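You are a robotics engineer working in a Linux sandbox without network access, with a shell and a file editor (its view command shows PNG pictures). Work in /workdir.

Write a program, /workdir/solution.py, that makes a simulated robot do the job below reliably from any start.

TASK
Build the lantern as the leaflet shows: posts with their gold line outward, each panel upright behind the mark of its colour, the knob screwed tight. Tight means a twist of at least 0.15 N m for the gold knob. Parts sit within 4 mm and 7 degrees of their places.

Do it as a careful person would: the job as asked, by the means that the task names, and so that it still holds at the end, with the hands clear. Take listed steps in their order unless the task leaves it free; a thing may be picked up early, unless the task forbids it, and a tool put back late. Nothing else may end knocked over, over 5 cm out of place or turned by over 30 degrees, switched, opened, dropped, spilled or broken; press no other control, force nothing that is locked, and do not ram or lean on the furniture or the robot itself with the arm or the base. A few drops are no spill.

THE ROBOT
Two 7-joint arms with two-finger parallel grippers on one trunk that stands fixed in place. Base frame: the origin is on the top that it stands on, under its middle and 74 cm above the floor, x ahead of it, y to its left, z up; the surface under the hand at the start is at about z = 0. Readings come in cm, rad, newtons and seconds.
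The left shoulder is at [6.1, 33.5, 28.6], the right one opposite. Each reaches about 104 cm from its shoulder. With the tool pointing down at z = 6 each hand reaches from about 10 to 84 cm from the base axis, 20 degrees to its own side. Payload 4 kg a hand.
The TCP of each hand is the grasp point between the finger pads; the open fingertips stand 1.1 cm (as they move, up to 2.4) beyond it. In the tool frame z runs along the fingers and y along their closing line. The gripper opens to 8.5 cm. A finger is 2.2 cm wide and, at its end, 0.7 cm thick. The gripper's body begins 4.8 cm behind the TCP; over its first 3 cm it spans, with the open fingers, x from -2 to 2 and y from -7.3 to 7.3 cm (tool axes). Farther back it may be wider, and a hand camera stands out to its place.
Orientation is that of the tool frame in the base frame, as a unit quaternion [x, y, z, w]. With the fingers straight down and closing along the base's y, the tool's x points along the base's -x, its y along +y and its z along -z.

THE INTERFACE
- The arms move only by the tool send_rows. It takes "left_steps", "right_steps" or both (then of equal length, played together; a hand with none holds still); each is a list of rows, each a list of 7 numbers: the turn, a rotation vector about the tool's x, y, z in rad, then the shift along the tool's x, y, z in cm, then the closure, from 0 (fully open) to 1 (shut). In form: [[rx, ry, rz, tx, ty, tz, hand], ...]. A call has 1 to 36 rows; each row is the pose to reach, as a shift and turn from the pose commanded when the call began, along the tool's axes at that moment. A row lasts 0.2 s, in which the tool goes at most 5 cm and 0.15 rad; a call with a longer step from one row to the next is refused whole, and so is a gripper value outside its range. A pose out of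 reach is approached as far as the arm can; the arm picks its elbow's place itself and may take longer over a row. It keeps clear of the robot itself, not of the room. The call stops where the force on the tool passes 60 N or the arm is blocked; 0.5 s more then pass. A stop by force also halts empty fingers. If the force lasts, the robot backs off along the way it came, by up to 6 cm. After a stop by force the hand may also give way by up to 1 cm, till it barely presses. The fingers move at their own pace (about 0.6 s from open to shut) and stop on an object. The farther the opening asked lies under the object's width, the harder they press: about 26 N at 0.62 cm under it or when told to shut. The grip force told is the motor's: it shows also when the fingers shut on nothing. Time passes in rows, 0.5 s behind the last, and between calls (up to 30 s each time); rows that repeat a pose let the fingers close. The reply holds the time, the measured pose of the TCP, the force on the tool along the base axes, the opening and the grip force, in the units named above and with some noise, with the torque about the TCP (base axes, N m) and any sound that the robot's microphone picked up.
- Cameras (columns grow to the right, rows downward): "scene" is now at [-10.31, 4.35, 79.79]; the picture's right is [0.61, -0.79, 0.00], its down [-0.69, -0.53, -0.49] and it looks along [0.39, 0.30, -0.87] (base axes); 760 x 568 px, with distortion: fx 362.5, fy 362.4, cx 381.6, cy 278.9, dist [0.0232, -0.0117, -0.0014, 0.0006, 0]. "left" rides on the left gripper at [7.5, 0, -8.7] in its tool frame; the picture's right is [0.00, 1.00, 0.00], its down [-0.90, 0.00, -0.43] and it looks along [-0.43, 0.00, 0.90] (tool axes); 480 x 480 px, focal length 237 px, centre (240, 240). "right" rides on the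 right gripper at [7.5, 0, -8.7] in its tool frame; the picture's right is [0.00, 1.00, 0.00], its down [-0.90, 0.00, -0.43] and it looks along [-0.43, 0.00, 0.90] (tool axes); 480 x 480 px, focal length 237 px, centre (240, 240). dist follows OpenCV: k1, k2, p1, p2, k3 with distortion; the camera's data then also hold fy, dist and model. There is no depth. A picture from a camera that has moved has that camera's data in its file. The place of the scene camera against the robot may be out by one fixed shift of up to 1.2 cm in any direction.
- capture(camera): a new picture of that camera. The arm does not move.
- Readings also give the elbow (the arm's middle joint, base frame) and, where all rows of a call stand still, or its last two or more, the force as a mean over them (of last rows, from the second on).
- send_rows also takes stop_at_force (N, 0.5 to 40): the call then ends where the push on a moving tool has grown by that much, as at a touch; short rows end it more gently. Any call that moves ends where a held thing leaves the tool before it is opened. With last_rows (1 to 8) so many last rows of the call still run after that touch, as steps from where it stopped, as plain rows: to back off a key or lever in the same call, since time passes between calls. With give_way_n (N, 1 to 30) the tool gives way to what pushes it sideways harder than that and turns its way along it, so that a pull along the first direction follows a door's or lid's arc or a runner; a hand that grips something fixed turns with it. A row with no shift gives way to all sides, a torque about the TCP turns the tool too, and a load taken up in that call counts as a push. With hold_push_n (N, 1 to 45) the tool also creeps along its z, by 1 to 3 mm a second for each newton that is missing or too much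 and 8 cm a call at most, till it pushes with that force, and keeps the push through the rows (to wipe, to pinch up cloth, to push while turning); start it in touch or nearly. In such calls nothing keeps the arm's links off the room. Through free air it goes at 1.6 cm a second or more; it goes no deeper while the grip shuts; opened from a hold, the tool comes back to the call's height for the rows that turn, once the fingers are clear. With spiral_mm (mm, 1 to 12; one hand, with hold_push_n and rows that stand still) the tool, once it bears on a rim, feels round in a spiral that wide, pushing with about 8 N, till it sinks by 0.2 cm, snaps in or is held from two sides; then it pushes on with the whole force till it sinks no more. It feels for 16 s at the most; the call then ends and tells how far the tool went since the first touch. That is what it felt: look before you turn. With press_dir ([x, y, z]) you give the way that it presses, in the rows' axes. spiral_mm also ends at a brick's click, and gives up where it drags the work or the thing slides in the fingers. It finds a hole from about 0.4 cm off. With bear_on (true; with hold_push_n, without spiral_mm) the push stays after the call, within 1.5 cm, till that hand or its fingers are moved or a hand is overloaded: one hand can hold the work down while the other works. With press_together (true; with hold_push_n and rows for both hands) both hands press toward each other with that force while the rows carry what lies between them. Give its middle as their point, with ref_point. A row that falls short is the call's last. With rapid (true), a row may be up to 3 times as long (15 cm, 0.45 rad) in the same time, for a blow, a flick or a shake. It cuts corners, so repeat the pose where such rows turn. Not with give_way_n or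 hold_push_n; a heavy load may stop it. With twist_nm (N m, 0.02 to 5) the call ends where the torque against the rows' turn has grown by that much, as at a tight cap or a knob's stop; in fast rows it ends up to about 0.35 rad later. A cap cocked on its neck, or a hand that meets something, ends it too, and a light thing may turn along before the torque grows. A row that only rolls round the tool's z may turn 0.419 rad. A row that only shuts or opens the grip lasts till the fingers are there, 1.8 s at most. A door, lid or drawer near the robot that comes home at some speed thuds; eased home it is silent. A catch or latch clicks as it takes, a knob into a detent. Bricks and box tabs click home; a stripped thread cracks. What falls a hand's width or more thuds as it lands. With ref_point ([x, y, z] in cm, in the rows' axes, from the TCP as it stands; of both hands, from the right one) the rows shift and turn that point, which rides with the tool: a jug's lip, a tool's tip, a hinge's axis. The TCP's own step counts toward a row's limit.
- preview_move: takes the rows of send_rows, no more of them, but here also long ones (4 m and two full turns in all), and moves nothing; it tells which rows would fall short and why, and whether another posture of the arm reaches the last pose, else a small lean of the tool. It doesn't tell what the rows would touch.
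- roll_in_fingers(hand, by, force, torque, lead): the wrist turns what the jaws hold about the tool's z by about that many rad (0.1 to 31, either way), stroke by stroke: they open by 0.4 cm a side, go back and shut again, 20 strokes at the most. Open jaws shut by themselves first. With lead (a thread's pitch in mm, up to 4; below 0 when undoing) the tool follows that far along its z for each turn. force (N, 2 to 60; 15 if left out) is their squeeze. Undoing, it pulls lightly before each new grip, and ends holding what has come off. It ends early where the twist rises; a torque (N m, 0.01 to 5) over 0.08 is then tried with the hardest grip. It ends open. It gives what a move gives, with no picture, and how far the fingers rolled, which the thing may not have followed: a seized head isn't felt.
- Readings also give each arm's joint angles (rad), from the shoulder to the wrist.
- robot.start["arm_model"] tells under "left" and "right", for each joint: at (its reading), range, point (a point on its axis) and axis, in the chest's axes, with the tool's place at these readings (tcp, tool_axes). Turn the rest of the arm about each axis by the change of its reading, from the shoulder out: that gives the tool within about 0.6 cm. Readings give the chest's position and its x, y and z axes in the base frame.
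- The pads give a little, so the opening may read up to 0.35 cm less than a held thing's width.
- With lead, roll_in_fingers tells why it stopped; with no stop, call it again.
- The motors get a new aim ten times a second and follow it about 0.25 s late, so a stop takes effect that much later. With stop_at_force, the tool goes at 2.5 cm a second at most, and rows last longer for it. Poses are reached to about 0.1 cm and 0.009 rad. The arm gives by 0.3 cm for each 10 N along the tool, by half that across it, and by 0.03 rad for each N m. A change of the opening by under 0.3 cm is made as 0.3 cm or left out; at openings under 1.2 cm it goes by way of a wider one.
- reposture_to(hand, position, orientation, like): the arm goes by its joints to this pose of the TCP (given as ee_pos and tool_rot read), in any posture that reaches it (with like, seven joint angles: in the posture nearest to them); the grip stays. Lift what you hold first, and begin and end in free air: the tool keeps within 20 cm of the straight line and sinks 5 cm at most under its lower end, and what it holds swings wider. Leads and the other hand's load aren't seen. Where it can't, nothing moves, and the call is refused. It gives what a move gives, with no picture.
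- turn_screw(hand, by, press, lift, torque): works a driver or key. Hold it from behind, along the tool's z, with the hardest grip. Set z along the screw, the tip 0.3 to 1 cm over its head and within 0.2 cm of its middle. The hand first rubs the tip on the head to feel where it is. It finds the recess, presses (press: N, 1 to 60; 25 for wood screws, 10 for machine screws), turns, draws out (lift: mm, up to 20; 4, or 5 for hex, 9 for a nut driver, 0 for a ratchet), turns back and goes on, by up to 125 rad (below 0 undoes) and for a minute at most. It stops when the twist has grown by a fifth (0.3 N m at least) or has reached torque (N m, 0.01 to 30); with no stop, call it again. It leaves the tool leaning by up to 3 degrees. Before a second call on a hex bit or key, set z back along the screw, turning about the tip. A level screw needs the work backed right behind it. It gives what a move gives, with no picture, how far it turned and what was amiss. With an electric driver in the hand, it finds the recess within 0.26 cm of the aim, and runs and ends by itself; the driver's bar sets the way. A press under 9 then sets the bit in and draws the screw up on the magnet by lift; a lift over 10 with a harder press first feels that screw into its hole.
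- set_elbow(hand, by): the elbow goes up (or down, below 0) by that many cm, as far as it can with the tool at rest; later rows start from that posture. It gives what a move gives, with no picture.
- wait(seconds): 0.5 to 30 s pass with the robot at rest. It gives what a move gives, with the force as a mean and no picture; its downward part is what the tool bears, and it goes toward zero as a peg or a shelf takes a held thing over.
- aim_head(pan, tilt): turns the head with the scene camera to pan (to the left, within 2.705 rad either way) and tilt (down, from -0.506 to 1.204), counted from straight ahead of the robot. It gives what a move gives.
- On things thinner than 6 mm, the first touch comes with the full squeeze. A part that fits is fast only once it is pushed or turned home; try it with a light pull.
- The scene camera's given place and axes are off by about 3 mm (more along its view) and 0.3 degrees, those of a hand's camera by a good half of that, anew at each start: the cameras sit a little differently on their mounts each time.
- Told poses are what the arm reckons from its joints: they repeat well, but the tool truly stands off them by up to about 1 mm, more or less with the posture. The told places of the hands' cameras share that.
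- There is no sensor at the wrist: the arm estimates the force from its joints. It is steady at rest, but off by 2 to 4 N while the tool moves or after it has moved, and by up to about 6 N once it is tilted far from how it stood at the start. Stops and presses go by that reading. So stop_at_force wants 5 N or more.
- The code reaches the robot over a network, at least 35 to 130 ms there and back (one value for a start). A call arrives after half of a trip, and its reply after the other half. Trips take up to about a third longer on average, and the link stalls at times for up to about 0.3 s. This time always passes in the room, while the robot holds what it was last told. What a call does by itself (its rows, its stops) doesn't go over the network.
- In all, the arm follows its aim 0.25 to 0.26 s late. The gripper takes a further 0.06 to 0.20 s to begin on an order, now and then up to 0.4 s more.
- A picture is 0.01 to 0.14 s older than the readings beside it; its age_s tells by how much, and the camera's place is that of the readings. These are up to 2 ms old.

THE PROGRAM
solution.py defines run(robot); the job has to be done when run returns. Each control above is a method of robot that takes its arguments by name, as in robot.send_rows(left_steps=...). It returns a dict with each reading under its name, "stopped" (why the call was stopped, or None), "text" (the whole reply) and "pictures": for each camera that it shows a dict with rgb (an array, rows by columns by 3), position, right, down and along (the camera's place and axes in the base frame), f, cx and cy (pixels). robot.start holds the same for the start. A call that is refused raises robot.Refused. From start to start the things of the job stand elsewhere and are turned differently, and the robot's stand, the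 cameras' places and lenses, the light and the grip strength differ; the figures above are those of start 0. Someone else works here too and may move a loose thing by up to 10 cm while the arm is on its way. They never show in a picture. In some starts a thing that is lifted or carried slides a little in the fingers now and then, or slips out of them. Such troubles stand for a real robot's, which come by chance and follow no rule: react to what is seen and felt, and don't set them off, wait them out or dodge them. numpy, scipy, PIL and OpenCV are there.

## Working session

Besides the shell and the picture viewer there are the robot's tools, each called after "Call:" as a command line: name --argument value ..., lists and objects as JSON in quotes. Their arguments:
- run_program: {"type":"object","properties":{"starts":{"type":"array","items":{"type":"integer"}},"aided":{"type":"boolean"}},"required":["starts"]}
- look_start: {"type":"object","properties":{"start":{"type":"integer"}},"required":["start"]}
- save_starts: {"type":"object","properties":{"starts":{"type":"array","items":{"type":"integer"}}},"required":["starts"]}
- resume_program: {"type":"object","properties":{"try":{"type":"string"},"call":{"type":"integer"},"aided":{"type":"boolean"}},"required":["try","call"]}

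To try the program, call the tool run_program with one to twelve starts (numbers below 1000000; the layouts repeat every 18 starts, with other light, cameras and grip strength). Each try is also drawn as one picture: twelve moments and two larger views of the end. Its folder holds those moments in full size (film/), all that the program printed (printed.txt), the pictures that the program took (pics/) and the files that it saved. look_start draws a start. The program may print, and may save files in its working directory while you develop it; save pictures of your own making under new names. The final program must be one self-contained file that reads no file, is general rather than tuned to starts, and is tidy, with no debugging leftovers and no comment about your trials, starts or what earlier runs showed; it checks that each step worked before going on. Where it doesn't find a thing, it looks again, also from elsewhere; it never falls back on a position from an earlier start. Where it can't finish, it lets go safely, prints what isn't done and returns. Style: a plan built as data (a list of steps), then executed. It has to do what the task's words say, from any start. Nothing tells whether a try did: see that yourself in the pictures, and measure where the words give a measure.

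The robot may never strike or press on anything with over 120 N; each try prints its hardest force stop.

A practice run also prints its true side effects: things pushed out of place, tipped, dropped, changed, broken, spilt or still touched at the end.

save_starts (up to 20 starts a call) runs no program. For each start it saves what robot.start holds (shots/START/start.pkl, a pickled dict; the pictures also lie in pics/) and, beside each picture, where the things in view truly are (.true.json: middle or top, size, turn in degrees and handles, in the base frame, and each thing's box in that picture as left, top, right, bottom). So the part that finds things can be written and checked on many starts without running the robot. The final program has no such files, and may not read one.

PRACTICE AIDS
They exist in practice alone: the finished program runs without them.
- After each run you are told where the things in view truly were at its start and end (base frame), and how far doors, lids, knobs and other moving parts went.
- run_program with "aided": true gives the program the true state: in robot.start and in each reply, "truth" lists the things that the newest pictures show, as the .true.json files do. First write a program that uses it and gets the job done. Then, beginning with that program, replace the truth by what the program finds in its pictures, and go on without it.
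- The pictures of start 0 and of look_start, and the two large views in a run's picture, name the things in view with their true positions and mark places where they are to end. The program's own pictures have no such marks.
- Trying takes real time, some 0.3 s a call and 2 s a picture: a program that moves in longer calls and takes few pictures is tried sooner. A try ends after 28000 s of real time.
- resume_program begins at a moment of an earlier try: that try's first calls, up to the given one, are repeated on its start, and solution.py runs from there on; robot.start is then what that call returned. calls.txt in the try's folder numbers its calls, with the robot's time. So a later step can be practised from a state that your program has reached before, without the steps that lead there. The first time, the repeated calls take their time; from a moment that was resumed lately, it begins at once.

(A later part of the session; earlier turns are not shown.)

```bash
cd /workdir && cat src/e_plan.py
```

```text
# ---------------------------------------------------------------- planning grips and paths

Handling = namedtuple("Handling", "width opening rise yaws leans spots rolls lying", defaults=[(0,), False])
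Grasp = namedtuple("Grasp", "pose cost")
Move = namedtuple("Move", "cost part goal handling grasp pick_angles place_angles")


def post_spots(*heights):
    return tuple((-0.1, height, depth) for depth in (0.65, 0.3, 0.05) for height in heights)


# Per kind: its width in the fingers, their opening beforehand, how high it is lifted straight up, the ways
# the fingers may close and lean in degrees, and spots (sideways, lowest finger corner, fingertip overhang).
LEANS = (0, 10, -10, 18, -18, 25, -25, 32, -32, 40, -40)
HANDLING = {
    "lamp": Handling(3.85, 5.8, 5.0, range(0, 360, 20), (0, 20, -20, 36, 40, -56, -62), ((0, 0.35, 1.0),)),
    "post": Handling(1.55, 3.0, 15.5, (90, 270), LEANS, ((-0.16, 9.7, 1.0), (-0.16, 10.4, 1.0))),
    "panel": Handling(6.2, 7.2, 12.5, (90, 270), LEANS, ((0, 8.5, 1.0),)),
    "crown": Handling(3.45, 5.5, 4.0, range(0, 360, 60), (0, 12, -12, 24, -24, -36, -46, -55, -62), ((0, 1.05, 0.8),)),
    "roof": Handling(2.9, 5.0, 4.0, range(0, 360, 30), (0, 12, -12, -24, -36), ((0, 3.42, 0.7),)),
    "knob": Handling(2.75, 4.6, 5.0, range(0, 360, 30), (0,), ((0, 0.4, 0.45),)),
}
# Grips that serve only to put a part somewhere else. For a lying part a spot is that of the pads'
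# deepest corner: sideways, along the part's axis, and beyond that axis.
SLANTS, SQUARE = (45, -45, 35, -35, 55, -55, 65, -65), (90, -90, 70, -70, 110, -110, 45, -45, 135, -135)
REGRIPS = {
    "foot": [Handling(0.6, 3.0, 1.5, range(0, 360, 30), (0, -15, 15, -30, 30), ((0, 15.5, 1.0),))],
    "lamp": [Handling(3.85, 5.2, 3.0, range(0, 360, 15), (*LEANS, -48, -56, -62), ((0, 1.3, 1.0),)),
             Handling(3.1, 4.1, 3.0, range(0, 360, 5), (0, *range(-16, -32, -2)), ((0, 3.1, 0.5),), (0, 8, -8, 16, -16))],
    "post": [Handling(2.05, 3.4, 6.0, range(0, 360, 10), SLANTS, post_spots(9.0, 7.0, 11.0, 5.0), lying=True)],
    "panel": [Handling(6.2, 7.2, 12.5, (90, 270), (*SLANTS, *LEANS), ((0, 8.5, 1.0),)),
              Handling(6.2, 7.2, 6.0, (90, 270), SLANTS, ((0, 8.5, 0.07), (0, 6.5, 0.07)), lying=True)],
    "crown": [HANDLING["crown"]],
    "roof": [HANDLING["roof"]],
    "knob": [Handling(2.75, 4.6, 4.0, range(0, 360, 18), (20, -20, 45, -45), ((0, 0.22, 0.45),))],
}
# Grips that serve only to lay a fallen part down in a better way.
FLAT_GRIPS = {
    "lamp": [Handling(3.85, 5.2, 4.0, range(0, 360, 15), SQUARE, ((0, 1.4, 1.0),), lying=True)],
    "post": [Handling(2.05, 3.4, 6.0, range(0, 360, 10), SQUARE, post_spots(6.8, 9.6, 4.0, 11.4, 2.3), lying=True)],
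    "panel": [Handling(6.2, 7.2, 6.0, (90, 270), SQUARE, tuple(product([0], (5.4, 7.5, 3.3, 9.3, 1.5), (0.07,))), lying=True)],
    "knob": [Handling(2.75, 4.2, 4.0, range(0, 360, 18), SQUARE, ((0, 0.8, 0.9), (0, 0.8, 0.5)), lying=True),
             Handling(3.3, 4.4, 4.0, range(0, 360, 9), (0,), ((0, 1.25, 0.4),), (90, -90))],
}
BACK_OFF = 7.0
NEEDED = np.array([0.12] * 2 + [0.3] * 6 + [0.4, 0.6, 0.6, 0.6, 0.8, 0.8])


@lru_cache(None)
def grasps(handling):
    """The tool's poses on a part, in the part's own frame."""
    found = []
    for yaw, lean, roll, spot in product(handling.yaws, handling.leans, handling.rolls, handling.spots):
        (side, along, depth), slant, tip = spot, lean * DEG, fingertip(handling.width)
        if handling.lying:
            pose = (shift(side, 0, along) @ spin(Z, yaw * DEG) @ shift(depth * np.sign(lean)) @ pointing_down(0, slant)
                    @ shift(1.1 * np.sign(lean * (90 - abs(lean))), 0, -tip))
        else:
            pose = (shift(side, 0, along + depth * np.cos(slant) + 1.1 * abs(np.sin(slant))) @ pointing_down(yaw * DEG, slant)
                    @ spin(X, roll * DEG) @ shift(z=depth - tip))
        found.append(Grasp(pose, ((abs(lean) - handling.leans[0]) / 25) ** 2 + abs(roll) / 5 + 0.4 * handling.spots.index(spot)))
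    return found


def tube(a, b, radius):
    """Points on an upright or slanting column from a to b."""
    ring = [radius * np.array([np.cos(angle), np.sin(angle), 0]) for angle in np.arange(12) * np.pi / 6]
    return (np.linspace(a, b, int(norm(np.subtract(b, a)) / 2) + 2)[:, None] + ring).reshape(-1, 3)


class Space:
    """The room that the things and the robot's own parts leave for the arm."""

    def __init__(self, chain, fixed, things):
        self.chain = chain
        self.points = np.concatenate([fixed] + [moved(thing.pose, thing.shape.skin) for thing in things])
        self.tall = self.points[self.points[:, 2] > 10][::3]

    def gaps(self, pose, solid, extra=np.zeros((0, 3))):
        """The room round each piece of a solid, up to 4 cm."""
        near = self.points[norm(self.points - moved(pose, solid.middle), axis=1) < solid.radius + 4]
        local = moved(inv(pose), np.r_[near, extra])
        local = local[((local > solid.low - 4) & (local < solid.high + 4)).all(1)]
        above_table = np.minimum.reduceat(moved(pose, solid.corners)[:, 2], solid.first_corners)
        return np.minimum(solid.distances(local).min(0, initial=4), above_table)

    def room(self, angles, width, load=None):
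        """The least room round the hand, and round the forearm and the load."""
        pose, joints, _ = self.chain.forward(angles)
        upper_arm = tube(joints[1], joints[3], 5.5)
        forearm = np.linspace(joints[3], joints[5], 7)[1:]
        tall = self.tall[norm(self.tall - forearm[3], axis=1) < 25]
        rest = min(norm(tall[:, None] - forearm, axis=2).min(initial=10), forearm[:, 2].min()) - 5
        if load:
            rest = min(rest, self.gaps(pose @ load.pose, load.part.shape.solid, upper_arm).min())
        return self.gaps(pose, hand(width), upper_arm).min(), rest

    def strain(self, angles):
        """How awkward a posture is: near the joints' ends, twisted, or with a straight wrist."""
        spare = np.minimum(angles - self.chain.low, self.chain.high - angles)
        return (3 * (ramp(spare, 0.45, 0.1) ** 2).sum() + 3 * ramp(abs(angles[5]), 0.45, 0.1)
                + abs(angles[2]) + ramp(abs(angles[4]), 1.2, 2.5))

    def follow(self, stops):
        """Cost and best posture at the first of some (pose, opening) stops, for going on to all the others."""
        options = []
        for swivel in (0, 0.4, -0.4, 0.8, -0.8, 1.2, -1.2):
            for first in self.chain.postures(stops[0][0], swivel):
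                postures = [self.chain.reach(pose, first) for pose, _ in stops]
                if all(angles is not None for angles in postures):
                    options.append((max(map(self.strain, postures)) + abs(np.array(postures) - first).max(), postures))
            if options and min(cost for cost, _ in options) < abs(swivel) + 0.6:
                break
        crowding = 0
        for pose, width in stops if options else ():
            ratio = self.gaps(pose, hand(width)) / NEEDED
            if ratio.min() < 1:
                return np.inf, None
            crowding = max(crowding, 2 * (ramp(ratio, 3, 1) ** 2).sum())
        for cost, postures in sorted(options, key=lambda option: option[0]):
            rooms = [self.room(self.chain.exact(stops[i][0], postures[i]), stops[i][1]) for i in (0, -1)]
            if (np.array(rooms) > (0.05, 1)).all():
                return cost + crowding, postures[0]
        return np.inf, None

    def access(self, pose, handling, rise):
        """Cost and posture for coming to a pose with open fingers and for lifting the part from there."""
        if pose[2, 2] > -0.3 or abs(pose[2, 1]) > 0.52:
            return np.inf, None
        return self.follow([(pose @ shift(z=-back), handling.opening) for back in (0, 2.5, BACK_OFF)]
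                           + [(shift(z=up) @ pose, handling.width) for up in (0, rise / 3, rise)])

    def route(self, start, goal, width, load):
        """Postures that lead clear of everything from one posture to another, by a short and low way."""
        def room(angles):
            return min(self.room(angles, width, load))

        def exits(angles, swings):
            pose = self.chain.forward(angles)[0]
            out = pose[:2, 3] - self.chain.base
            ways = [shift(*(out * (radius / norm(out) - 1)), up)
                    for up, radius in product((0, 4, 10, 18, 28), (norm(out), norm(out) / 2 + 22, 40, 29))]
            found = [q for q in (self.chain.reach(way @ pose, angles) for way in ways[1:]) if q is not None]
            return [q for q in (q + np.eye(7)[0] * swing for q, swing in product(found, swings)) if room(q) > 1.5]

        ends = [(self.chain.forward(angles)[0][:3, 3], room(angles)) for angles in (start, goal)]

        @lru_cache(None)
        def clear(a, b, margin):
            count = int(abs(np.subtract(a, b)) @ (60, 60, 30, 45, 25, 30, 10) / 2.5) + 2
            for angles in np.random.default_rng(0).permutation(np.linspace(a, b, count)):
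                place = self.chain.forward(angles)[0][:3, 3]
                if room(angles) < min(margin, *(min(0.7 * gap, gap - 0.1) + 0.1 * norm(place - end) for end, gap in ends)):
                    return False
            return True

        def wander(margin):
            """A winding way, from two trees of postures that grow at random till they meet."""
            rng, trees = np.random.default_rng(0), ([[tuple(start)]], [[tuple(goal)]])
            for k in range(1500):
                aim = np.clip(start + (goal - start) * rng.random() + rng.normal(size=7) * 0.6, self.chain.low + 0.1, self.chain.high - 0.1)
                paths = []
                for tree, reach in ((trees[k % 2], 0.4), (trees[1 - k % 2], 1.5)):
                    path = tree[norm([path[-1] for path in tree] - aim, axis=1).argmin()]
                    aim = path[-1] + (aim - path[-1]) * min(1, reach / norm(aim - path[-1]))
                    if not clear(path[-1], tuple(aim), margin):
                        break
                    paths.append(path + [tuple(aim)])
                    tree.append(paths[-1])
                if len(paths) == 2 and np.allclose(paths[0][-1], aim):
                    return paths[0][1:] + paths[1][1:-1]
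            return []

        for swings, margin in (((), 3), ((0,), 3), ((0, 0.25, -0.25), 1.8), (None, 1.8)):
            nodes = np.array([start, goal, *(wander(margin) if swings is None else exits(start, swings) + exits(goal, swings))])
            lengths = norm(nodes[:, None, :4] - nodes[:, :4], axis=2) + 0.15
            while (before := dijkstra(lengths, indices=0, return_predecessors=True)[1])[1] >= 0:
                path = [1]
                while path[0]:
                    path.insert(0, before[path[0]])
                blocked = next(((i, j) for i, j in zip(path, path[1:]) if not clear(tuple(nodes[i]), tuple(nodes[j]), margin)), None)
                if not blocked:
                    return list(nodes[path[1:]])
                lengths[blocked] = 0
        raise NoWay("there is no clear way for the arm")


def choose_moves(parts, places, handling, drop, space_without, variety):
    """A move for each part such that all get one of the places, the easiest first.

    Each place is a list of equally good poses; the part comes down to it from drop above.
    A variety above 0 shuffles the liking for the grips, so that a new try differs from the last.
    """
    spaces, goals, known = [space_without(part) for part in parts], np.array(places), {}

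    def access(index, pose, rise):
        key = index, rise, (pose.round(2) + 0.0).tobytes()
        if key not in known:
            known[key] = spaces[index].access(pose, handling, rise)
        return known[key]

    options = [grasp for grasp in grasps(handling)
               if len(parts) > 1 or access(0, parts[0].pose @ grasp.pose, handling.rise)[1] is not None]
    likings = np.array([grasp.cost for grasp in options]) + variety * np.random.default_rng(variety).random(len(options))
    base = likings + np.array([norm(goals[..., :2, 3] - part.place[:2], axis=-1) / 15 for part in parts])[..., None]
    picks, puts = np.zeros((len(parts), len(options))), np.zeros((*goals.shape[:2], len(options)))
    moves, settled = [], not options
    while not settled:
        total = (picks[:, None, None] + puts + base).reshape(len(parts), len(places), -1)
        moves, settled = [], True
        for i, j in zip(*linear_sum_assignment(np.minimum(total.min(2), 1e3))):
            if np.isinf(total[i, j].min()):
                continue
            variant, k = divmod(total[i, j].argmin(), len(options))
            picks[i, k], pick = access(i, parts[i].pose @ options[k].pose, handling.rise)
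            if pick is not None:
                puts[j, variant, k], place = access(0, goals[j, variant] @ options[k].pose, drop)
            cost = picks[i, k] + puts[j, variant, k] + base[i, j, variant, k]
            if cost < total[i, j].min() + 0.5:
                moves.append(Move(cost, parts[i], goals[j, variant], handling, options[k].pose, pick, place))
            else:
                settled = False
    return sorted(moves, key=lambda move: move.cost)
```

```bash
cd /workdir && cat src/f_room.py
```

```text
# ---------------------------------------------------------------- moving about and looking

KINDS = ["leaflet", "roof", "foot", "crown", "post rack", "carton", "panel rack", "lamp", "knob"]
BYSTANDERS, SMALL = ["leaflet", "carton"], ["lamp", "knob"]
CONTENTS = {"post rack": ("post", POST_SLOTS), "panel rack": ("panel", PANEL_SLOTS)}

# Views from high up: bearing from the arm's base in degrees, distance, lean in degrees.
FIRST_VIEWS = [(100, 30, 0), (65, 30, 0), (55, 36, 30), (25, 36, 30), (20, 30, 0), (-25, 30, 0), (-70, 24, 0)]
FURTHER_VIEWS = [(bearing, distance, 20) for distance in (66, 50) for bearing in (55, 40, 25, 70, 10, 90, -15)]
GLANCES = np.array(list(product((0, 6, -6, 15, -15), (0, 6, -6, 15, -15), (0, 5))))
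# How far a pose may be off along and about its axes.
ON_TABLE, NEARLY, ANYHOW = (0.5, 0.5, 0, 0, 0, 0.05), (0.12, 0.12, 0.3, 0.02, 0.02, 0.03), (0.5, 0.5, 0.5, 0.06, 0.06, 0.06)
MOUNT_PLAY = (0.2, 0.2, 0.2, 0.004, 0.004, 0.004)


class Observer:
    """Knows where the things are, and takes the hand and its camera round among them."""

    def __init__(self, robot):
        self.robot = robot
        self.arm, self.idle = Arm(robot, "left"), Arm(robot, "right")
        self.chain = self.arm.chain
        self.mount = np.zeros(6)
        self.things, self.lost, self.overview, self.marks = [], [], [], []
        self.load = self.foot_pose = None

    def all(self, kind):
        return [thing for thing in self.things if thing.kind == kind]

    def the(self, kind):
        return self.all(kind)[0]

    def standing(self, but=()):
        """The things that are not in the hand."""
        return [thing for thing in self.things if thing not in but and not (self.load and thing in self.load.part.group)]

    def space(self, without=None):
        """The room left by the things, the wall behind the leaflet, the camera mast and the other arm."""
        pose, joints, _ = self.idle.chain.forward(self.idle.angles)
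        fixed = [tube(self.chain.shoulder * (1, 1, 0), self.chain.shoulder + 4 * Z, 5.2),
                 tube((0, 0, 13), (-16, 0, 75), 4.5), box((-11, 9), 8, (0, 15)).skin(2),
                 tube(pose[:3, 3], joints[5], 10)]
        for leaflet in self.all("leaflet"):
            fixed.append(moved(leaflet.pose, np.array(list(product([-12], range(-60, 61, 3), range(0, 70, 3))))))
        return Space(self.chain, np.concatenate(fixed), self.standing(without.group if without else ()))

    def travel(self, pose, angles=None):
        """Takes the hand to a pose in free air, round everything known."""
        space = self.space()
        angles = space.follow([(pose, self.arm.opening)])[1] if angles is None else angles
        if angles is None:
            raise NoWay("a place is out of the arm's reach")
        at = self.arm.angles
        route = space.route(at, self.chain.exact(pose, angles), self.arm.opening, self.load)
        for stop in route:
            for between in np.linspace(at, stop, int(abs(stop - at)[:6].max()) + 2)[1:-1]:
                self.arm.swing(between)
            self.arm.swing(stop, pose if stop is route[-1] else None)
            at = stop

    def picture(self, of_load=False):
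        """A picture from here; a held part is masked out unless it is what is looked at."""
        picture = Picture(self.robot.capture(camera="left")["pictures"]["left"], self.arm.pose, self.arm.opening, self.mount)
        if self.load and not of_load:
            self.load.part.move_to(self.arm.pose @ self.load.pose)
            picture.free = picture.without([self.load.part], margin=4)
        return picture

    def view(self, poses):
        """A picture from the first of some poses that the arm can get to, as a list of one or none."""
        for pose in poses:
            with suppress(NoWay):
                self.travel(pose)
                return [self.picture()]
        return []

    def high_view(self, bearing, distance, lean):
        place = shift(*self.chain.base, 42 if distance < 45 else 34) @ spin(Z, bearing * DEG) @ shift(distance)
        return self.view([place @ pointing_down(0, lean * DEG) @ spin(Z, 0.5)])

    def side_view(self, place, side, height, offset=0):
        """A picture of a place from above, with the camera toward one side of it."""
        out = place[:2] - self.chain.base
        ahead = np.r_[out / norm(out), 0]
        return self.view(shift(*(place[:2] + out * (np.clip(norm(out), *span) / norm(out) - 1)), height + up)
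                         @ spin(np.cross(ahead, Z), lean * DEG) @ spin(Z, side + turn) @ shift(offset) @ pointing_down(np.pi, 0)
                         for span, lean in (((24, 64), 0), ((32, 72), 20), ((40, 55), 0))
                         for up in (0, 6) for turn in (0, 0.45, -0.45))

    def glances(self, worth, count, of_load=False):
        """A picture from here, and from those free places near by where an imagined picture is worth the most."""
        space, start, near, here = self.space(), self.arm.aim, self.arm.angles, self.picture(of_load)
        least = min(1.5, 0.8 * min(space.room(near, self.arm.opening, self.load)))

        def free(way):
            for step in np.linspace(way, 0, int(norm(way)), endpoint=False):
                pose = shift(*step) @ start
                angles = self.chain.reach(pose, near)
                if angles is None or min(space.room(self.chain.exact(pose, angles), self.arm.opening, self.load)) < least:
                    return False
            return True

        ways = []
        for way in sorted(GLANCES, key=lambda way: -worth(here.imagined(shift(*way) @ start)) * np.exp(-norm(way) / 15)):
            if len(ways) < count and all(norm(way - other) > 5.5 for other in ways) and free(way):
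                ways.append(way)
        pictures = [here]
        for way in filter(np.any, ways):
            self.arm.go(shift(*way) @ start)
            pictures.append(self.picture(of_load))
            self.arm.go(start)
        return pictures

    def close_views(self, things):
        return self.glances(lambda picture: len(visible_edges(picture, things, self.standing())[0]), 2)

    def load_view(self):
        """A picture of the held part with the bare table behind it, as if taken from here."""
        points = np.concatenate([moved(self.load.pose, self.load.part.shape.skin[::3]) + way for way in (X, -X, Y, -Y)])

        def bare(picture):
            eye = picture.pose[:3, 3]
            rays = moved(inv(picture.eye), points) @ picture.pose[:3, :3].T
            behind = eye + rays * eye[2] / np.maximum(-rays[:, 2:], 1)
            return picture.shows(behind, self.standing()).mean() ** 3

        return self.glances(bare, 1, of_load=True)[-1].imagined(self.arm.pose)

    def views_round(self, place, height, offset):
        return [picture for side in (0.4, 2.0, 3.5, 5.1) for picture in self.side_view(place, side, height, offset)]

    def find(self, thing, pictures, middle, radius, fallen=False):
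        """Searches for a thing round a place, by its colours and then its edges; tells whether it was found."""
        others, tried = self.standing(thing.group), []
        for score, pose in (search_fallen if fallen else search)(thing, pictures, others, middle, radius):
            if score > (0.04 if fallen else 0.35) and len(tried) < 6 and all(norm((pose - other)[:3]) > 1.5 for _, other in tried):
                thing.move_to(pose)
                share = fit(thing, pictures, others + thing.group, 2 * np.array(ANYHOW if fallen else ON_TABLE), shift(*thing.middle),
                            reaches=(10, 8, 6, 4, 2) if thing.kind in (*BYSTANDERS, "panel") else (5, 3, 2, 1.5), members=[thing])
                tried.append((score + share, thing.pose))
        merit, pose = max(tried, key=lambda pair: pair[0], default=(0, thing.pose))
        thing.move_to(pose)
        return merit > (0.5 if fallen else 0.7 if thing.kind in BYSTANDERS else 1.1)

    def locate(self, thing, pictures):
        """Fits a thing that rests somewhere to pictures; unless it fits very well, searches round about as well."""
        firm = [member for member in thing.group if member is thing or member.kind != "panel"]

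        def merit():
            share = fit(thing, pictures, self.standing(), ON_TABLE, shift(*thing.middle), members=firm)
            return share * (agreement(firm, pictures, self.standing()) > 0)

        before = thing.pose
        if merit() < 0.8:
            best_fit(thing, [thing.pose] + ([thing.pose] if self.find(thing, pictures, thing.place, 13) else []), merit)
            nudges = [shift(*way[:3, 0]) for way in turns(spin(Z, heading(thing.pose)), 4)]
            if best_fit(thing, [thing.pose] + [nudge @ thing.pose for nudge in nudges], merit) < 0.4:
                thing.move_to(before)
                raise Trouble(f"the {thing.kind} is not where it was")

    def evidence(self, part, pictures):
        """Fits a part that is nearly where it is believed to be; tells how well its edges and colours bear that out."""
        around = self.standing(part.group) + part.group
        share = fit(part, pictures, around, NEARLY, shift(*part.middle), reaches=(4, 3, 2, 1.5), members=[part])
        return share + agreement([part], pictures, around) / 2

    def fit_in_rack(self, part, pictures):
        """Measures how a part stands or leans in its slot; gives the share of its edges seen."""
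        leans, play = ((0, 0.05, -0.05), (0.2, 0.05, 0, 0.03, 0, 0.005)) if part.kind == "panel" else ((0,), (0.2, 0.2, 0, 0, 0, 0.02))
        return best_fit(part, [part.pose @ spin(X, lean) for lean in leans],
                        lambda: fit(part, pictures, self.things, play, reaches=(4, 3, 2, 1.5)))

    def print_match(self, part, pictures):
        """How well a post's gold line or a panel's picture is seen where the part's pose has it."""
        others, found = self.standing([part]), []
        for picture in pictures:
            eye = moved(inv(part.pose), picture.pose[:3, 3])
            if part.kind == "post" and eye[0] > 0.15 * norm(eye):
                strips = moved(part.pose, np.array([[(0.6, y, z) for y in np.linspace(-0.3, 0.3, 9)] for z in np.arange(4, 11, 0.5)]))
                strips = strips[picture.shows(strips[:, 4], others)]
                found += list((picture.sample(picture.pixels(strips)) @ (0, 1, -1)).max(1) / 100) if len(strips) else []
            if part.kind == "panel":
                sign, spots = PANEL_PRINTS[part.colour]
                spots = moved(part.pose, np.array([(x * np.sign(eye[1]), 0.2 * np.sign(eye[1]), z) for x, z in spots]))
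                spots = spots[picture.shows(spots, others)]
                found += list(sign * self.colour_at(spots, [picture], []) @ (1, -1, 0) + (sign < 0)) if len(spots) else []
        return np.median(found or [0.25])

    def tell_apart(self, part, poses, pictures, play):
        """Finds which of some poses of a part agrees best with its edges and its print; gives the share of edges seen."""
        def edges():
            return fit(part, pictures, self.standing([part]) + [part], play, part.pose @ shift(*part.shape.solid.middle), reaches=(3, 2, 1.5))

        best_fit(part, poses, lambda: edges() + self.print_match(part, pictures))
        return edges()

    def examine(self, part):
        """Measures a part that may lie any way from close by; tells whether it is there."""
        pictures = self.views_round(part.middle, part.middle[2] + 17, 4)
        fit(part, pictures, self.standing([part]) + [part], ANYHOW, shift(*part.middle), reaches=(8, 5, 3, 2))
        poses = [part.pose @ change for change in part.shape.likenesses]
        share = self.tell_apart(part, poses + [part.shape.laid_flat(pose) for pose in poses], pictures, ANYHOW)
        part.settle()
        return share > 0.4 and agreement([part], pictures, self.standing([part]) + [part]) > 0

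    def colour_at(self, points, pictures, around):
        """The logarithms of red, green and blue at those points that the pictures show."""
        shown = [(picture, points[picture.shows(points, around)]) for picture in pictures]
        colours = [picture.sample(picture.pixels(some[:, None]))[:, 0] for picture, some in shown if len(some)]
        if not colours:
            raise Trouble("a colour can't be seen")
        return np.log(np.concatenate(colours) + 4)

    def red_or_cream(self, patches, pictures):
        """Sorts six patches of points into three red and three cream ones."""
        reds = np.array([np.median(self.colour_at(patch, pictures, self.standing()) @ (1, -1, 0)) for patch in patches])
        if np.diff(np.sort(reds)).argmax() != 2:
            raise Trouble("red and cream can't be told apart")
        return ["red" if red > np.median(reds) else "cream" for red in reds]

    def look_again(self):
        """Checks from high up that each thing is still where it was, and looks for the lost parts."""
        self.arm.grip(OPEN)
        self.overview = [picture for view in FIRST_VIEWS for picture in self.high_view(*view)]
        for thing in self.standing():
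            if not thing.holder and thing.kind not in BYSTANDERS:
                with suppress(Trouble):
                    self.locate(thing, self.overview)
        while self.lost:
            self.find_lost(*self.lost[-1])
            self.things += self.lost.pop()[0].group

    def lose(self, part, likely=()):
        """Notes that a part is no longer known to be anywhere, with the (pose, holder) pairs where it may be."""
        part.put_on(None)
        for thing in part.group:
            self.things.remove(thing)
        self.lost.append((part, likely))

    def find_lost(self, part, likely):
        """Looks for a part in the likely (pose, holder) places, then round where it was last seen, then everywhere."""
        last, pictures = part.pose, self.views_round(part.middle, 30, 7)
        leans = [np.eye(4)] + [spin(axis, lean) for axis in (X, Y) for lean in (0.1, -0.1, 0.2, -0.2) if part.kind in ("post", "panel")]

        def sightings():
            yield pictures, 22
            yield pictures + self.overview, 60
            yield pictures + [picture for view in FURTHER_VIEWS for picture in self.high_view(*view)], 60

        if not (best_fit(part, [pose @ lean for lean in leans for pose, _ in likely], lambda: self.evidence(part, pictures)) > 0.75
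                or any(self.find(part, some, last[:3, 3], radius, fallen) and (not fallen or self.examine(part))
                       for some, radius in sightings() for fallen in (False, True))):
            part.move_to(last)
            raise Trouble(f"the {part.kind} is lost")
        part.settle()
        for pose, holder in likely:
            if part.is_near(pose):
                part.move_to(pose)
                part.put_on(holder)

    # ---- steps

    def park_idle_arm(self):
        """Draws the right hand up and back, out of the left arm's way."""
        pose = shift(z=36 - self.idle.aim[2, 3]) @ self.idle.aim
        self.idle.go(pose)
        out = pose[:2, 3] - self.idle.chain.base
        self.idle.go(shift(*(out * (20 / norm(out) - 1))) @ pose)

    def survey(self):
        """Finds every thing, going to further views while one is missing."""
        self.arm.go(shift(z=max(0, 38 - self.arm.aim[2, 3])) @ self.arm.aim)
        self.arm.grip(OPEN)
        self.things = []
        self.overview = [picture for view in FIRST_VIEWS for picture in self.high_view(*view)]
        for view in [*FURTHER_VIEWS, None]:
            for kind in KINDS:
                if not self.all(kind):
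                    thing = Thing(kind, np.eye(4))
                    content, slots = CONTENTS.get(kind, (None, []))
                    for slot in slots:
                        Thing(content, slot, thing)
                    areas = [(foot.place, 35) for foot in self.all("foot") if kind in SMALL] + [(self.chain.base + (35, 10), 68)]
                    if any(self.find(thing, self.overview, *area) for area in areas):
                        self.things += thing.group
            missing = [kind for kind in KINDS if kind not in BYSTANDERS and not self.all(kind)]
            if not missing:
                return
            self.overview += self.high_view(*view) if view else []
        raise Trouble("not found: " + ", ".join(missing))

    def read_foot(self):
        """Corrects the camera's mount from views all round the foot, and reads the marks' colours."""
        foot = self.the("foot")
        out = foot.place[:2] - self.chain.base
        pictures = [picture for side, height in ((2.4, 27), (0.8, 27), (-0.8, 27), (-2.4, 27), (-2.4, 36), (0.8, 36))
                    for picture in self.side_view(foot.place, np.arctan2(out[1], out[0]) + side, height)]
        if len(pictures) < 3:
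            raise Trouble("the foot can't be seen from enough sides")
        self.locate(foot, pictures)
        fit(foot, pictures, self.things, ON_TABLE, mount_play=MOUNT_PLAY)
        self.foot_pose = foot.pose
        mark = np.array([(7.24, y, FOOT_TOP) for y in (-1, 0, 1)])
        self.marks = self.red_or_cream([moved(foot.pose @ side, mark) for side in SIDES], pictures)

    def both_sides(self, rack, across):
        """Measures a rack in pictures from two opposite sides."""
        pictures = [picture for side in (across, across + np.pi)
                    for picture in self.side_view(rack.place, heading(rack.pose) + side, 24, offset=4)]
        self.locate(rack, pictures)
        return pictures

    def read_posts(self):
        """Finds the side of each post that bears the gold line."""
        rack = self.the("post rack")
        pictures = self.both_sides(rack, 0)
        for post in rack.load:
            self.tell_apart(post, turns(post.pose, 2), pictures, (0.1, 0.1, 0, 0, 0, 0.02))

    def read_panels(self):
        """Tells the red panels from the cream ones."""
        rack = self.the("panel rack")
        pictures = self.both_sides(rack, np.pi / 2)
        for panel in rack.load:
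            self.fit_in_rack(panel, pictures)
        faces = np.array(list(product((-2.2, -1.8, 1.8, 2.2), (-0.3, 0.3), range(3, 10))))
        colours = self.red_or_cream([moved(panel.pose, faces) for panel in rack.load], pictures + self.overview)
        for panel, colour in zip(rack.load, colours):
            panel.colour = colour
```

```bash
cd /workdir && cat src/g_build.py
```

```text
# ---------------------------------------------------------------- handling the parts

Load = namedtuple("Load", "part pose move home holder")
Fitting = namedtuple("Fitting", "kind colour seats descent")
# Heights above the place where a part is let go: from where it comes down, where it meets the rim if it
# misses, and below which it finds the rest of its way alone; fall is how far it then still has to slide.
Descent = namedtuple("Descent", "drop entry free fall", defaults=[0])

ON_TO_TOP, INTO_RACK = Descent(3, 0, 0.7), Descent(12.5, 1.6, 0.8)
POKES = [(0, 0)] + [(r * np.cos(a), r * np.sin(a)) for r, n in ((0.1, 4), (0.2, 8), (0.33, 10), (0.48, 12))
                    for a in np.arange(n) * 2 * np.pi / n]
LEANING = 0.3
IN_HAND = (0.3, 0.05, 0.5, 0.005, 0.04, 0.02)
THREAD_PITCH_MM, SNUG_NM, TIGHT_NM, LAST_TURN = 1.0, 0.12, 0.2, 0.7


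class Builder(Observer):
    """Takes the parts to their places."""

    def __init__(self, robot):
        super().__init__(robot)
        self.way_out = None
        self.variety = 0

    def moves(self, parts, places, handling, drop):
        return choose_moves(parts, places, handling, drop, self.space, self.variety) if parts and all(places) else []

    # ---- taking up

    def look_at(self, part):
        """Measures a part that is about to be gripped."""
        pictures, bearer = self.close_views([part]), part.holder or part
        try:
            self.locate(bearer, pictures)
        except Trouble:
            self.lose(bearer, [(bearer.pose, None)])
            raise
        if part.holder and part.holder.kind in CONTENTS and self.fit_in_rack(part, pictures) < 0.4:
            self.lose(part, [(part.pose, part.holder)])
            raise Trouble(f"the {part.kind} is not in its slot")

    def approach(self, move):
        """Brings the open fingers round a part; gives up if it is no longer where the grip was planned for."""
        part, planned = move.part, move.part.pose
        ready = planned @ move.grasp @ shift(z=-BACK_OFF)
        self.travel(ready, self.chain.reach(ready, move.pick_angles))
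        self.arm.grip(move.handling.opening)
        self.look_at(part)
        if part.shape.repeat == 0 and tilt(part.pose) < 0.1:
            part.move_to(shift(*part.place) @ spin(Z, heading(planned)))
        change = unscrew(inv(planned) @ part.pose)
        if norm(change[:3]) > 0.8 or norm(change[3:]) > 0.1:
            return False
        self.way_out = ready[:3, 3]
        self.arm.go(part.pose @ move.grasp, step=1.0, stop_at_force=15)
        return True

    def pinch(self, move):
        self.arm.grip(0)
        width = move.handling.width
        if not max(width - 0.65, width / 2) < self.arm.width < width + 0.3:
            self.arm.grip(move.handling.opening)
            raise Trouble(f"the fingers did not close on the {move.part.kind} as expected")

    def take(self, move, drop):
        """Grips a part, lifts it and brings it over its goal."""
        part = move.part
        self.pinch(move)
        along_pads = unscrew(inv(self.arm.pose) @ part.pose @ move.grasp) * (1, 0, 1, 0, 1, 0)
        held = screw(along_pads) @ inv(move.grasp)
        if move.handling.lying:
            across = moved(held, part.shape.solid.corners)[:, 1]
            held = shift(y=-(across.min() + across.max()) / 2) @ held
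        self.load = Load(part, held, move, part.pose, part.holder)
        self.arm.held = self.arm.width
        part.put_on(None)
        self.way_out = self.arm.aim[:3, 3] + move.handling.rise * Z
        up = part.pose[:3, 2] if tilt(part.pose) < LEANING else Z
        self.arm.go(shift(*up * min(2.5, move.handling.rise / 2)) @ self.arm.aim, step=0.7)
        self.back_out()
        above = shift(z=drop) @ move.goal @ move.grasp
        self.travel(above, self.chain.reach(above, move.place_angles))

    def back_out(self):
        """Leaves a tight place by the way that the hand came."""
        place, self.way_out = self.way_out, None
        if place is not None:
            self.arm.go_to(place)

    # ---- setting down

    def measure_load(self):
        """Corrects where the held part sits in the fingers; a change as small as the picture's blur is half believed."""
        part, picture, tool = self.load.part, self.load_view(), self.arm.pose
        before = tool @ self.load.pose

        def merit():
            return fit(part, [picture], [part], IN_HAND, tool, reaches=(5, 3, 2, 1.5))

        if best_fit(part, [shift(z=-slide) @ before for slide in (0, 0.4, 0.8)], merit, favour=0.1) < 0.42:
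            swings = [tool @ spin(Y, swing * DEG) @ self.load.pose for swing in range(-40, 41, 3)]
            best_fit(part, [part.pose] + swings, merit, favour=0.2)
        change = unscrew(inv(before) @ part.pose)
        part.move_to(before @ screw(change * (0.5 + 0.5 * ramp(norm(change[:3]), 0.15, 0.4))))
        self.load = self.load._replace(pose=inv(tool) @ part.pose)

    def lower(self, goal, descent):
        """Brings the held part straight down to its place, feeling for the way in where it catches."""
        self.way_out = self.arm.aim[:3, 3]
        reached = deepest = descent.entry + 0.2
        middle, poke = np.zeros(2), 0
        while poke < len(POKES):
            if reached > descent.entry - 1.5:
                self.arm.go_to(self.way_out)
                self.measure_load()
                reached = max(reached, descent.entry + 0.2)
            line = shift(*(middle + POKES[poke])) @ goal @ inv(self.load.pose)
            if (norm(unscrew(inv(line) @ self.arm.aim)[3:]) > 0.12
                    and self.space().access(line, self.load.move.handling, descent.drop)[1] is None):
                raise Trouble(f"the {self.load.part.kind} has turned in the fingers")
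            self.arm.go(shift(z=reached + 0.6) @ line)
            self.arm.line(shift(z=0 if descent.fall else -0.8) @ line, step=0.1, stop_at_force=7)
            reached = (self.arm.pose @ self.load.pose)[2, 3] - goal[2, 3]
            if reached < descent.free:
                return
            self.arm.go(shift(z=reached + 0.6) @ line)
            if -0.45 < reached - descent.entry < 1:
                self.load = self.load._replace(pose=inv(line) @ shift(z=descent.entry - reached) @ line @ self.load.pose)
                reached = descent.entry
            if reached < deepest - 0.5:
                middle, poke, deepest = middle + POKES[poke], 0, reached
            poke += 1
        raise Trouble(f"the {self.load.part.kind} does not go into its place")

    def hand_over(self, goal, holder):
        """Notes that the held part now stands at its goal."""
        load, self.load, self.arm.held = self.load, None, 0
        load.part.move_to(goal)
        load.part.put_on(holder)
        self.way_out = (self.arm.aim @ shift(z=-BACK_OFF))[:3, 3]

    def let_go(self, goal, holder=None):
        """Opens the fingers, at first so little that a tall part can come to rest between them."""
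        openings = self.arm.width + 0.5, self.load.move.handling.opening
        self.hand_over(goal, holder)
        for opening in openings:
            self.arm.grip(opening)
        self.back_out()

    def check_seated(self, part):
        """Measures a part that has been let go against its seat."""
        pictures = self.close_views([part])
        self.locate(part.holder, pictures)
        seat = part.pose
        evidence = self.evidence(part, pictures)
        miss = unscrew(inv(seat) @ part.pose)
        part.move_to(seat)
        if evidence < 0.45 or norm(miss[:3]) > 0.4 or norm(miss[3:]) > 7 * DEG:
            self.lose(part, [(seat, part.holder)])
            raise Trouble(f"the {part.kind} does not sit in its place")

    # ---- moving a part to where it can be gripped well

    def bare_spots(self, part, rest, span, count):
        """A resting pose of a part shifted to places on the bare table, the roomiest and nearest first."""
        grid = np.array(list(product(range(-80, 81, 2), range(-80, 81, 2), [0])))
        distances, grid = norm(grid, axis=1), grid + np.r_[self.chain.base, 0]
        bare = cKDTree(moved(part.pose, part.shape.skin) * (1, 1, 0)).query(grid)[0] < 3
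        for picture in self.overview:
            v, u, seen = picture.cells(grid, picture.free)
            bare |= seen & (picture.maps[v, u, 0] > 0.5)
        taken = cKDTree(np.r_[grid[~bare], self.space(part).points * (1, 1, 0)])
        grid = grid[bare & (distances >= span[0]) & (distances <= span[1])]
        rooms = taken.query(thinned(moved(rest, part.shape.skin) * (1, 1, 0), 1) + grid[:, None])[0].min(1)
        costs = np.where(rooms > 1.5, norm(grid - part.middle, axis=1) / 5 - np.minimum(rooms, 12), np.inf)
        spots = []
        for i in np.argsort(costs):
            if len(spots) < count and costs[i] < costs.min() + 1 + self.variety and all(norm(grid[i] - spot) > 5 for spot in spots):
                spots.append(grid[i])
        return [shift(*spot) @ rest for spot in spots]

    def stands(self, part, span):
        """Where a part may be stood for a new grip, as (places, holder, descent); each try starts with another."""
        stands = []
        if part.kind != "panel":
            spots = self.bare_spots(part, spin(Z, heading(part.pose)), span, 4)
            stands.append(([turns(spot, 1 if part.kind == "foot" else 12) for spot in spots], None, ON_TO_TOP))
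        for rack in self.all(part.kind + " rack"):
            slots = [rack.pose @ slot for slot in CONTENTS[rack.kind][1]]
            free = [slot for slot in slots if all(norm(slot[:3, 3] - other.place) > 2 for other in self.all(part.kind))]
            stands.append(([[pose] for slot in free for pose in turns(slot, 4 if part.kind == "post" else 2)], rack, INTO_RACK))
        return stands[::-1] if self.variety % 2 else stands

    def beds(self, part):
        """Poses in which a part may be laid for a new grip; a panel goes on the post rack, its top jutting out."""
        if part.kind == "panel":
            flat = shift(-PANEL_HEIGHT / 2 - 1.8, 0, POST_RACK[2] + 0.2) @ spin(Y, np.pi / 2) @ spin(Z, np.pi / 2)
            return [bed for k, side in enumerate(turns(self.the("post rack").pose, 4))
                    for bed in turns(side @ shift(POST_RACK[k % 2] / 2) @ flat, 2)]
        if part.kind not in FLAT_GRIPS or tilt(part.pose) < LEANING:
            return []
        flat = shift(*-part.middle[:2]) @ part.shape.laid_flat(part.pose, on_side=True)
        return [bed for side in turns(np.eye(4), 8) for bed in self.bare_spots(part, side @ flat, (34, 62), 2)]

    def regrip(self, part, onward, span):
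        """The first of one or two moves after which onward finds a move for the part; with holder and descent."""
        def first(goals, handlings, holder, descent):
            found = (self.moves([part], [goals], handling, descent.drop) for handling in handlings)
            return next(((moves[0], holder, descent) for moves in found if moves), None)

        def leads_on(pose, test):
            before, part.pose = part.pose, pose
            found, part.pose = test(), before
            return found

        def stand_up():
            return next(filter(None, (first(goals, REGRIPS[part.kind], *rest) for goals, *rest in stands)), None)

        stands = [([pose for place in places if leads_on(place[0], onward) for pose in place], *rest)
                  for places, *rest in self.stands(part, span)]
        if plan := stand_up():
            return plan
        for test in (onward, stand_up):
            if beds := [bed for bed in self.beds(part) if leads_on(bed, test)]:
                if plan := first(beds, REGRIPS[part.kind] + FLAT_GRIPS[part.kind], None, ON_TO_TOP):
                    return plan
        return None

    def set_aside(self, part, onward, span=(32, 55)):
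        """Brings a part one move nearer to where it can be gripped well; tells whether there is such a move."""
        for _ in range(3):
            if not (plan := self.regrip(part, onward, span)):
                return False
            move, holder, descent = plan
            if self.approach(move):
                self.take(move, descent.drop)
                self.lower(move.goal, descent)
                self.let_go(move.goal, holder)
                if part.kind != "post" and (holder or part.kind != "panel"):
                    self.look_at(part)
                elif not self.examine(part):
                    self.lose(part, [(move.goal, holder)])
                    raise Trouble(f"the {part.kind} did not stay where it was put")
                return True
        raise Trouble(f"the {part.kind} keeps moving")

    def bring(self, fitting):
        """Takes the next loose part of a kind, a fallen one first, down into a free seat; gives the seat's pose."""
        foot, descent = self.the("foot"), fitting.descent
        parts = [part for part in self.all(fitting.kind) if part.holder is not foot and part.colour == fitting.colour]
        taken = [inv(foot.pose) @ part.pose for part in foot.load if part.kind == fitting.kind]
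        seats = [poses for poses, mark in zip(fitting.seats, self.marks)
                 if fitting.colour in (None, mark) and all(norm((poses[0] - pose)[:3, 3]) > 2 for pose in taken)]

        def moves_for(*some):
            places = [[shift(z=descent.fall) @ foot.pose @ pose for pose in poses] for poses in seats]
            return self.moves(some, places, HANDLING[fitting.kind], descent.drop)

        for _ in range(7):
            fallen = [part for part in parts if tilt(part.pose) > LEANING]
            for some in (fallen, [part for part in parts if part not in fallen]):
                if (moves := moves_for(*some)) or any(self.set_aside(part, partial(moves_for, part)) for part in some):
                    break
            else:
                self.lose(parts[0], [(parts[0].pose, parts[0].holder)])
                raise Trouble(f"no grip takes the {fitting.kind} off its place")
            if moves and self.approach(moves[0]):
                goal = inv(foot.pose) @ moves[0].goal
                self.take(moves[0], descent.drop)
                if self.foot_has_moved():
                    self.travel(shift(z=descent.drop) @ foot.pose @ goal @ moves[0].grasp)
                    self.foot_has_moved()
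                self.lower(foot.pose @ goal, descent)
                return shift(z=-descent.fall) @ foot.pose @ goal
        raise Trouble(f"the {fitting.kind} can't be taken up")

    def foot_has_moved(self):
        """Looks past the held part at the foot; as that hides much, a small change is only partly believed."""
        foot = self.the("foot")
        self.locate(foot, self.close_views([foot]))
        change = unscrew(inv(self.foot_pose) @ foot.pose)
        clear = norm(change[:3]) > 0.35 or norm(change[3:]) > 0.05
        self.foot_pose = self.foot_pose @ screw(change * (1 if clear else 0.2))
        foot.move_to(self.foot_pose)
        return clear

    # ---- the knob

    def roll(self, knob, by, torque):
        """Rolls the knob down its thread; tells whether it has met that torque."""
        met = self.arm.call("roll_in_fingers", None, hand=self.arm.side, by=by, force=15, lead=THREAD_PITCH_MM, torque=torque)
        self.arm.closure = 1 - self.arm.opening / OPEN
        sunk = self.arm.reply["fingers rolled"] / (2 * np.pi) * THREAD_PITCH_MM / 10
        knob.move_to(shift(z=max(KNOB_SEAT - knob.place[2], -sunk)) @ knob.pose)
        return met

    def turn_home(self, move):
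        """Gives the knob its last turn, bearing down on it so that the lantern stays put."""
        self.arm.grip(move.handling.opening)
        if self.arm.angles[6] > 0:
            self.arm.go(self.arm.aim @ spin(Z, -1.5))
        self.pinch(move)
        self.arm.rows([self.arm.aim @ spin(Z, LAST_TURN * part) for part in ramp(np.arange(24), 5, 20)], hold_push_n=9)
        self.arm.grip(move.handling.opening)

    # ---- getting over troubles

    def put_back(self):
        load = self.load
        above = shift(z=load.move.handling.rise) @ load.home @ load.move.grasp
        self.travel(above, self.chain.reach(above, load.move.pick_angles))
        self.lower(load.home, INTO_RACK if load.holder else ON_TO_TOP)
        self.let_go(load.home, load.holder)

    def free_hand(self):
        """Gets the hand high up with nothing in it."""
        if self.arm.held:
            with suppress(Slipped):
                self.back_out()
                self.put_back()
        if self.load:
            load, self.load = self.load, None
            load.part.move_to(self.arm.pose @ load.pose)
            foot = self.the("foot")
            seats = [foot.pose @ poses[0] for fitting in FITTINGS if fitting.kind == load.part.kind for poses in fitting.seats]
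            under = [shift(z=seat[2, 3] - load.move.goal[2, 3]) @ load.move.goal for seat in seats
                     if norm((seat - load.move.goal)[:2, 3]) < 0.5]
            self.lose(load.part, [(load.home, load.holder)] + [(seat, foot) for seat in under])
        self.back_out()
        with suppress(Trouble):
            self.withdraw()

    def recover(self):
        self.variety += 1
        self.free_hand()
        if self.things:
            self.look_again()

    def give_up(self):
        """Sets down whatever is still held, gently, and draws the hand back."""
        with suppress(Trouble):
            self.free_hand()
        with suppress(Trouble):
            if self.arm.held:
                self.arm.line(shift(z=-(self.arm.aim @ self.load.pose)[2, 3]) @ self.arm.aim, step=0.3, stop_at_force=7)
                self.let_go(self.arm.pose @ self.load.pose)
            self.withdraw()

    # ---- steps

    def position_foot(self):
        """Moves the foot by its rod if it stands too near the arm or too far from it to build on."""
        foot = self.the("foot")
        if not 25 < norm(foot.place[:2] - self.chain.base) < 62:
            self.look_again()
            if not self.set_aside(foot, lambda: True, (27, 60)):
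                raise NoWay("there is no room for the foot")
            self.read_foot()

    def assemble(self, fitting, number=1):
        """Sees to it that so many parts of a kind sit in their seats."""
        foot = self.the("foot")
        while sum(part.kind == fitting.kind and part.colour == fitting.colour for part in foot.load) < number:
            seat = self.bring(fitting)
            part = self.load.part
            self.let_go(seat, foot)
            self.check_seated(part)

    def screw_knob(self, fitting):
        """Starts the knob on the rod's thread, runs it down, turns it tight and tries that it holds."""
        foot, knob = self.the("foot"), self.the("knob")
        if knob.holder is foot:
            moves = self.moves([knob], [[knob.pose]], HANDLING["knob"], 1)
            if not (moves and self.approach(moves[0])):
                raise Trouble("the knob can't be reached")
            move = moves[0]
        else:
            seat = self.bring(fitting)
            move = self.load.move
            self.hand_over(seat, foot)
        if not any(self.roll(knob, 4 * np.pi, SNUG_NM) for _ in range(6)):
            self.back_out()
            self.check_seated(knob)
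            raise Trouble("the knob turns without getting tight")
        for _ in range(3):
            self.turn_home(move)
            if tight := self.roll(knob, 0.3, TIGHT_NM):
                break
        self.back_out()
        knob.move_to(foot.pose @ shift(z=KNOB_SEAT))
        self.check_seated(knob)
        if not tight:
            raise Trouble("the knob is not tight yet")

    def withdraw(self):
        self.arm.go(shift(z=max(0, 34 - self.arm.aim[2, 3])) @ self.arm.aim)


# ---------------------------------------------------------------- the plan

# Seats are in the foot's frame. A panel is let go while the fingers at its edges are still above the posts.
LAMP = Fitting("lamp", None, [turns(shift(z=FOOT_TOP), 18)], Descent(20, ROD_TOP - FOOT_TOP, 1.5))
POST = Fitting("post", None, [[corner @ shift(z=FOOT_TOP - TENON)] for corner in CORNERS], Descent(5, TENON, 0.7))
RED_PANEL = Fitting("panel", "red", [turns(side @ shift(6.235, 0, FOOT_TOP) @ spin(Z, np.pi / 2), 2) for side in SIDES],
                    Descent(10, 8.2, 3.0, 4.0))
CREAM_PANEL = RED_PANEL._replace(colour="cream")
CROWN = Fitting("crown", None, [turns(shift(z=CROWN_SEAT), 6)], Descent(9.5, ROD_TOP - CROWN_SEAT, 0.4))
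ROOF = Fitting("roof", None, [turns(shift(z=ROOF_SEAT), 6)], Descent(7.5, ROD_TOP - ROOF_SEAT, 0.6))
KNOB = Fitting("knob", None, [turns(shift(z=ROD_TOP), 12)], ON_TO_TOP)
FITTINGS = [LAMP, POST, RED_PANEL, CROWN, ROOF, KNOB]

Step = namedtuple("Step", "name action arguments", defaults=[()])
PLAN = [
    Step("park the right arm", Builder.park_idle_arm),
    Step("find the parts", Builder.survey),
    Step("read the foot's marks", Builder.read_foot),
    Step("read the posts' gold lines", Builder.read_posts),
    Step("read the panels' colours", Builder.read_panels),
    Step("put the lamp over the rod", Builder.assemble, [LAMP]),
    Step("have the foot within easy reach", Builder.position_foot),
    *(Step(f"set post {n}", Builder.assemble, [POST, n]) for n in range(1, 7)),
    *(Step(f"slide in red panel {n}", Builder.assemble, [RED_PANEL, n]) for n in range(1, 4)),
    *(Step(f"slide in cream panel {n}", Builder.assemble, [CREAM_PANEL, n]) for n in range(1, 4)),
    Step("put on the crown", Builder.assemble, [CROWN]),
    Step("put on the roof", Builder.assemble, [ROOF]),
    Step("screw the knob tight", Builder.screw_knob, [KNOB]),
    Step("take the hand clear", Builder.withdraw),
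]
TRIES = 9


def carry_out(builder, step):
    """Does one step, getting over its troubles; tells whether it worked."""
    for attempt in range(TRIES):
        try:
            if attempt:
                builder.recover()
            step.action(builder, *step.arguments)
            builder.variety = 0
            return True
        except Trouble as trouble:
            print(f"{step.name}: {trouble}")
    return False


def run(robot):
    builder = Builder(robot)
    for index, step in enumerate(PLAN):
        if not carry_out(builder, step):
            builder.give_up()
            print("Not done:", "; ".join(rest.name for rest in PLAN[index:]))
            return
    print("The lantern is built.")
```

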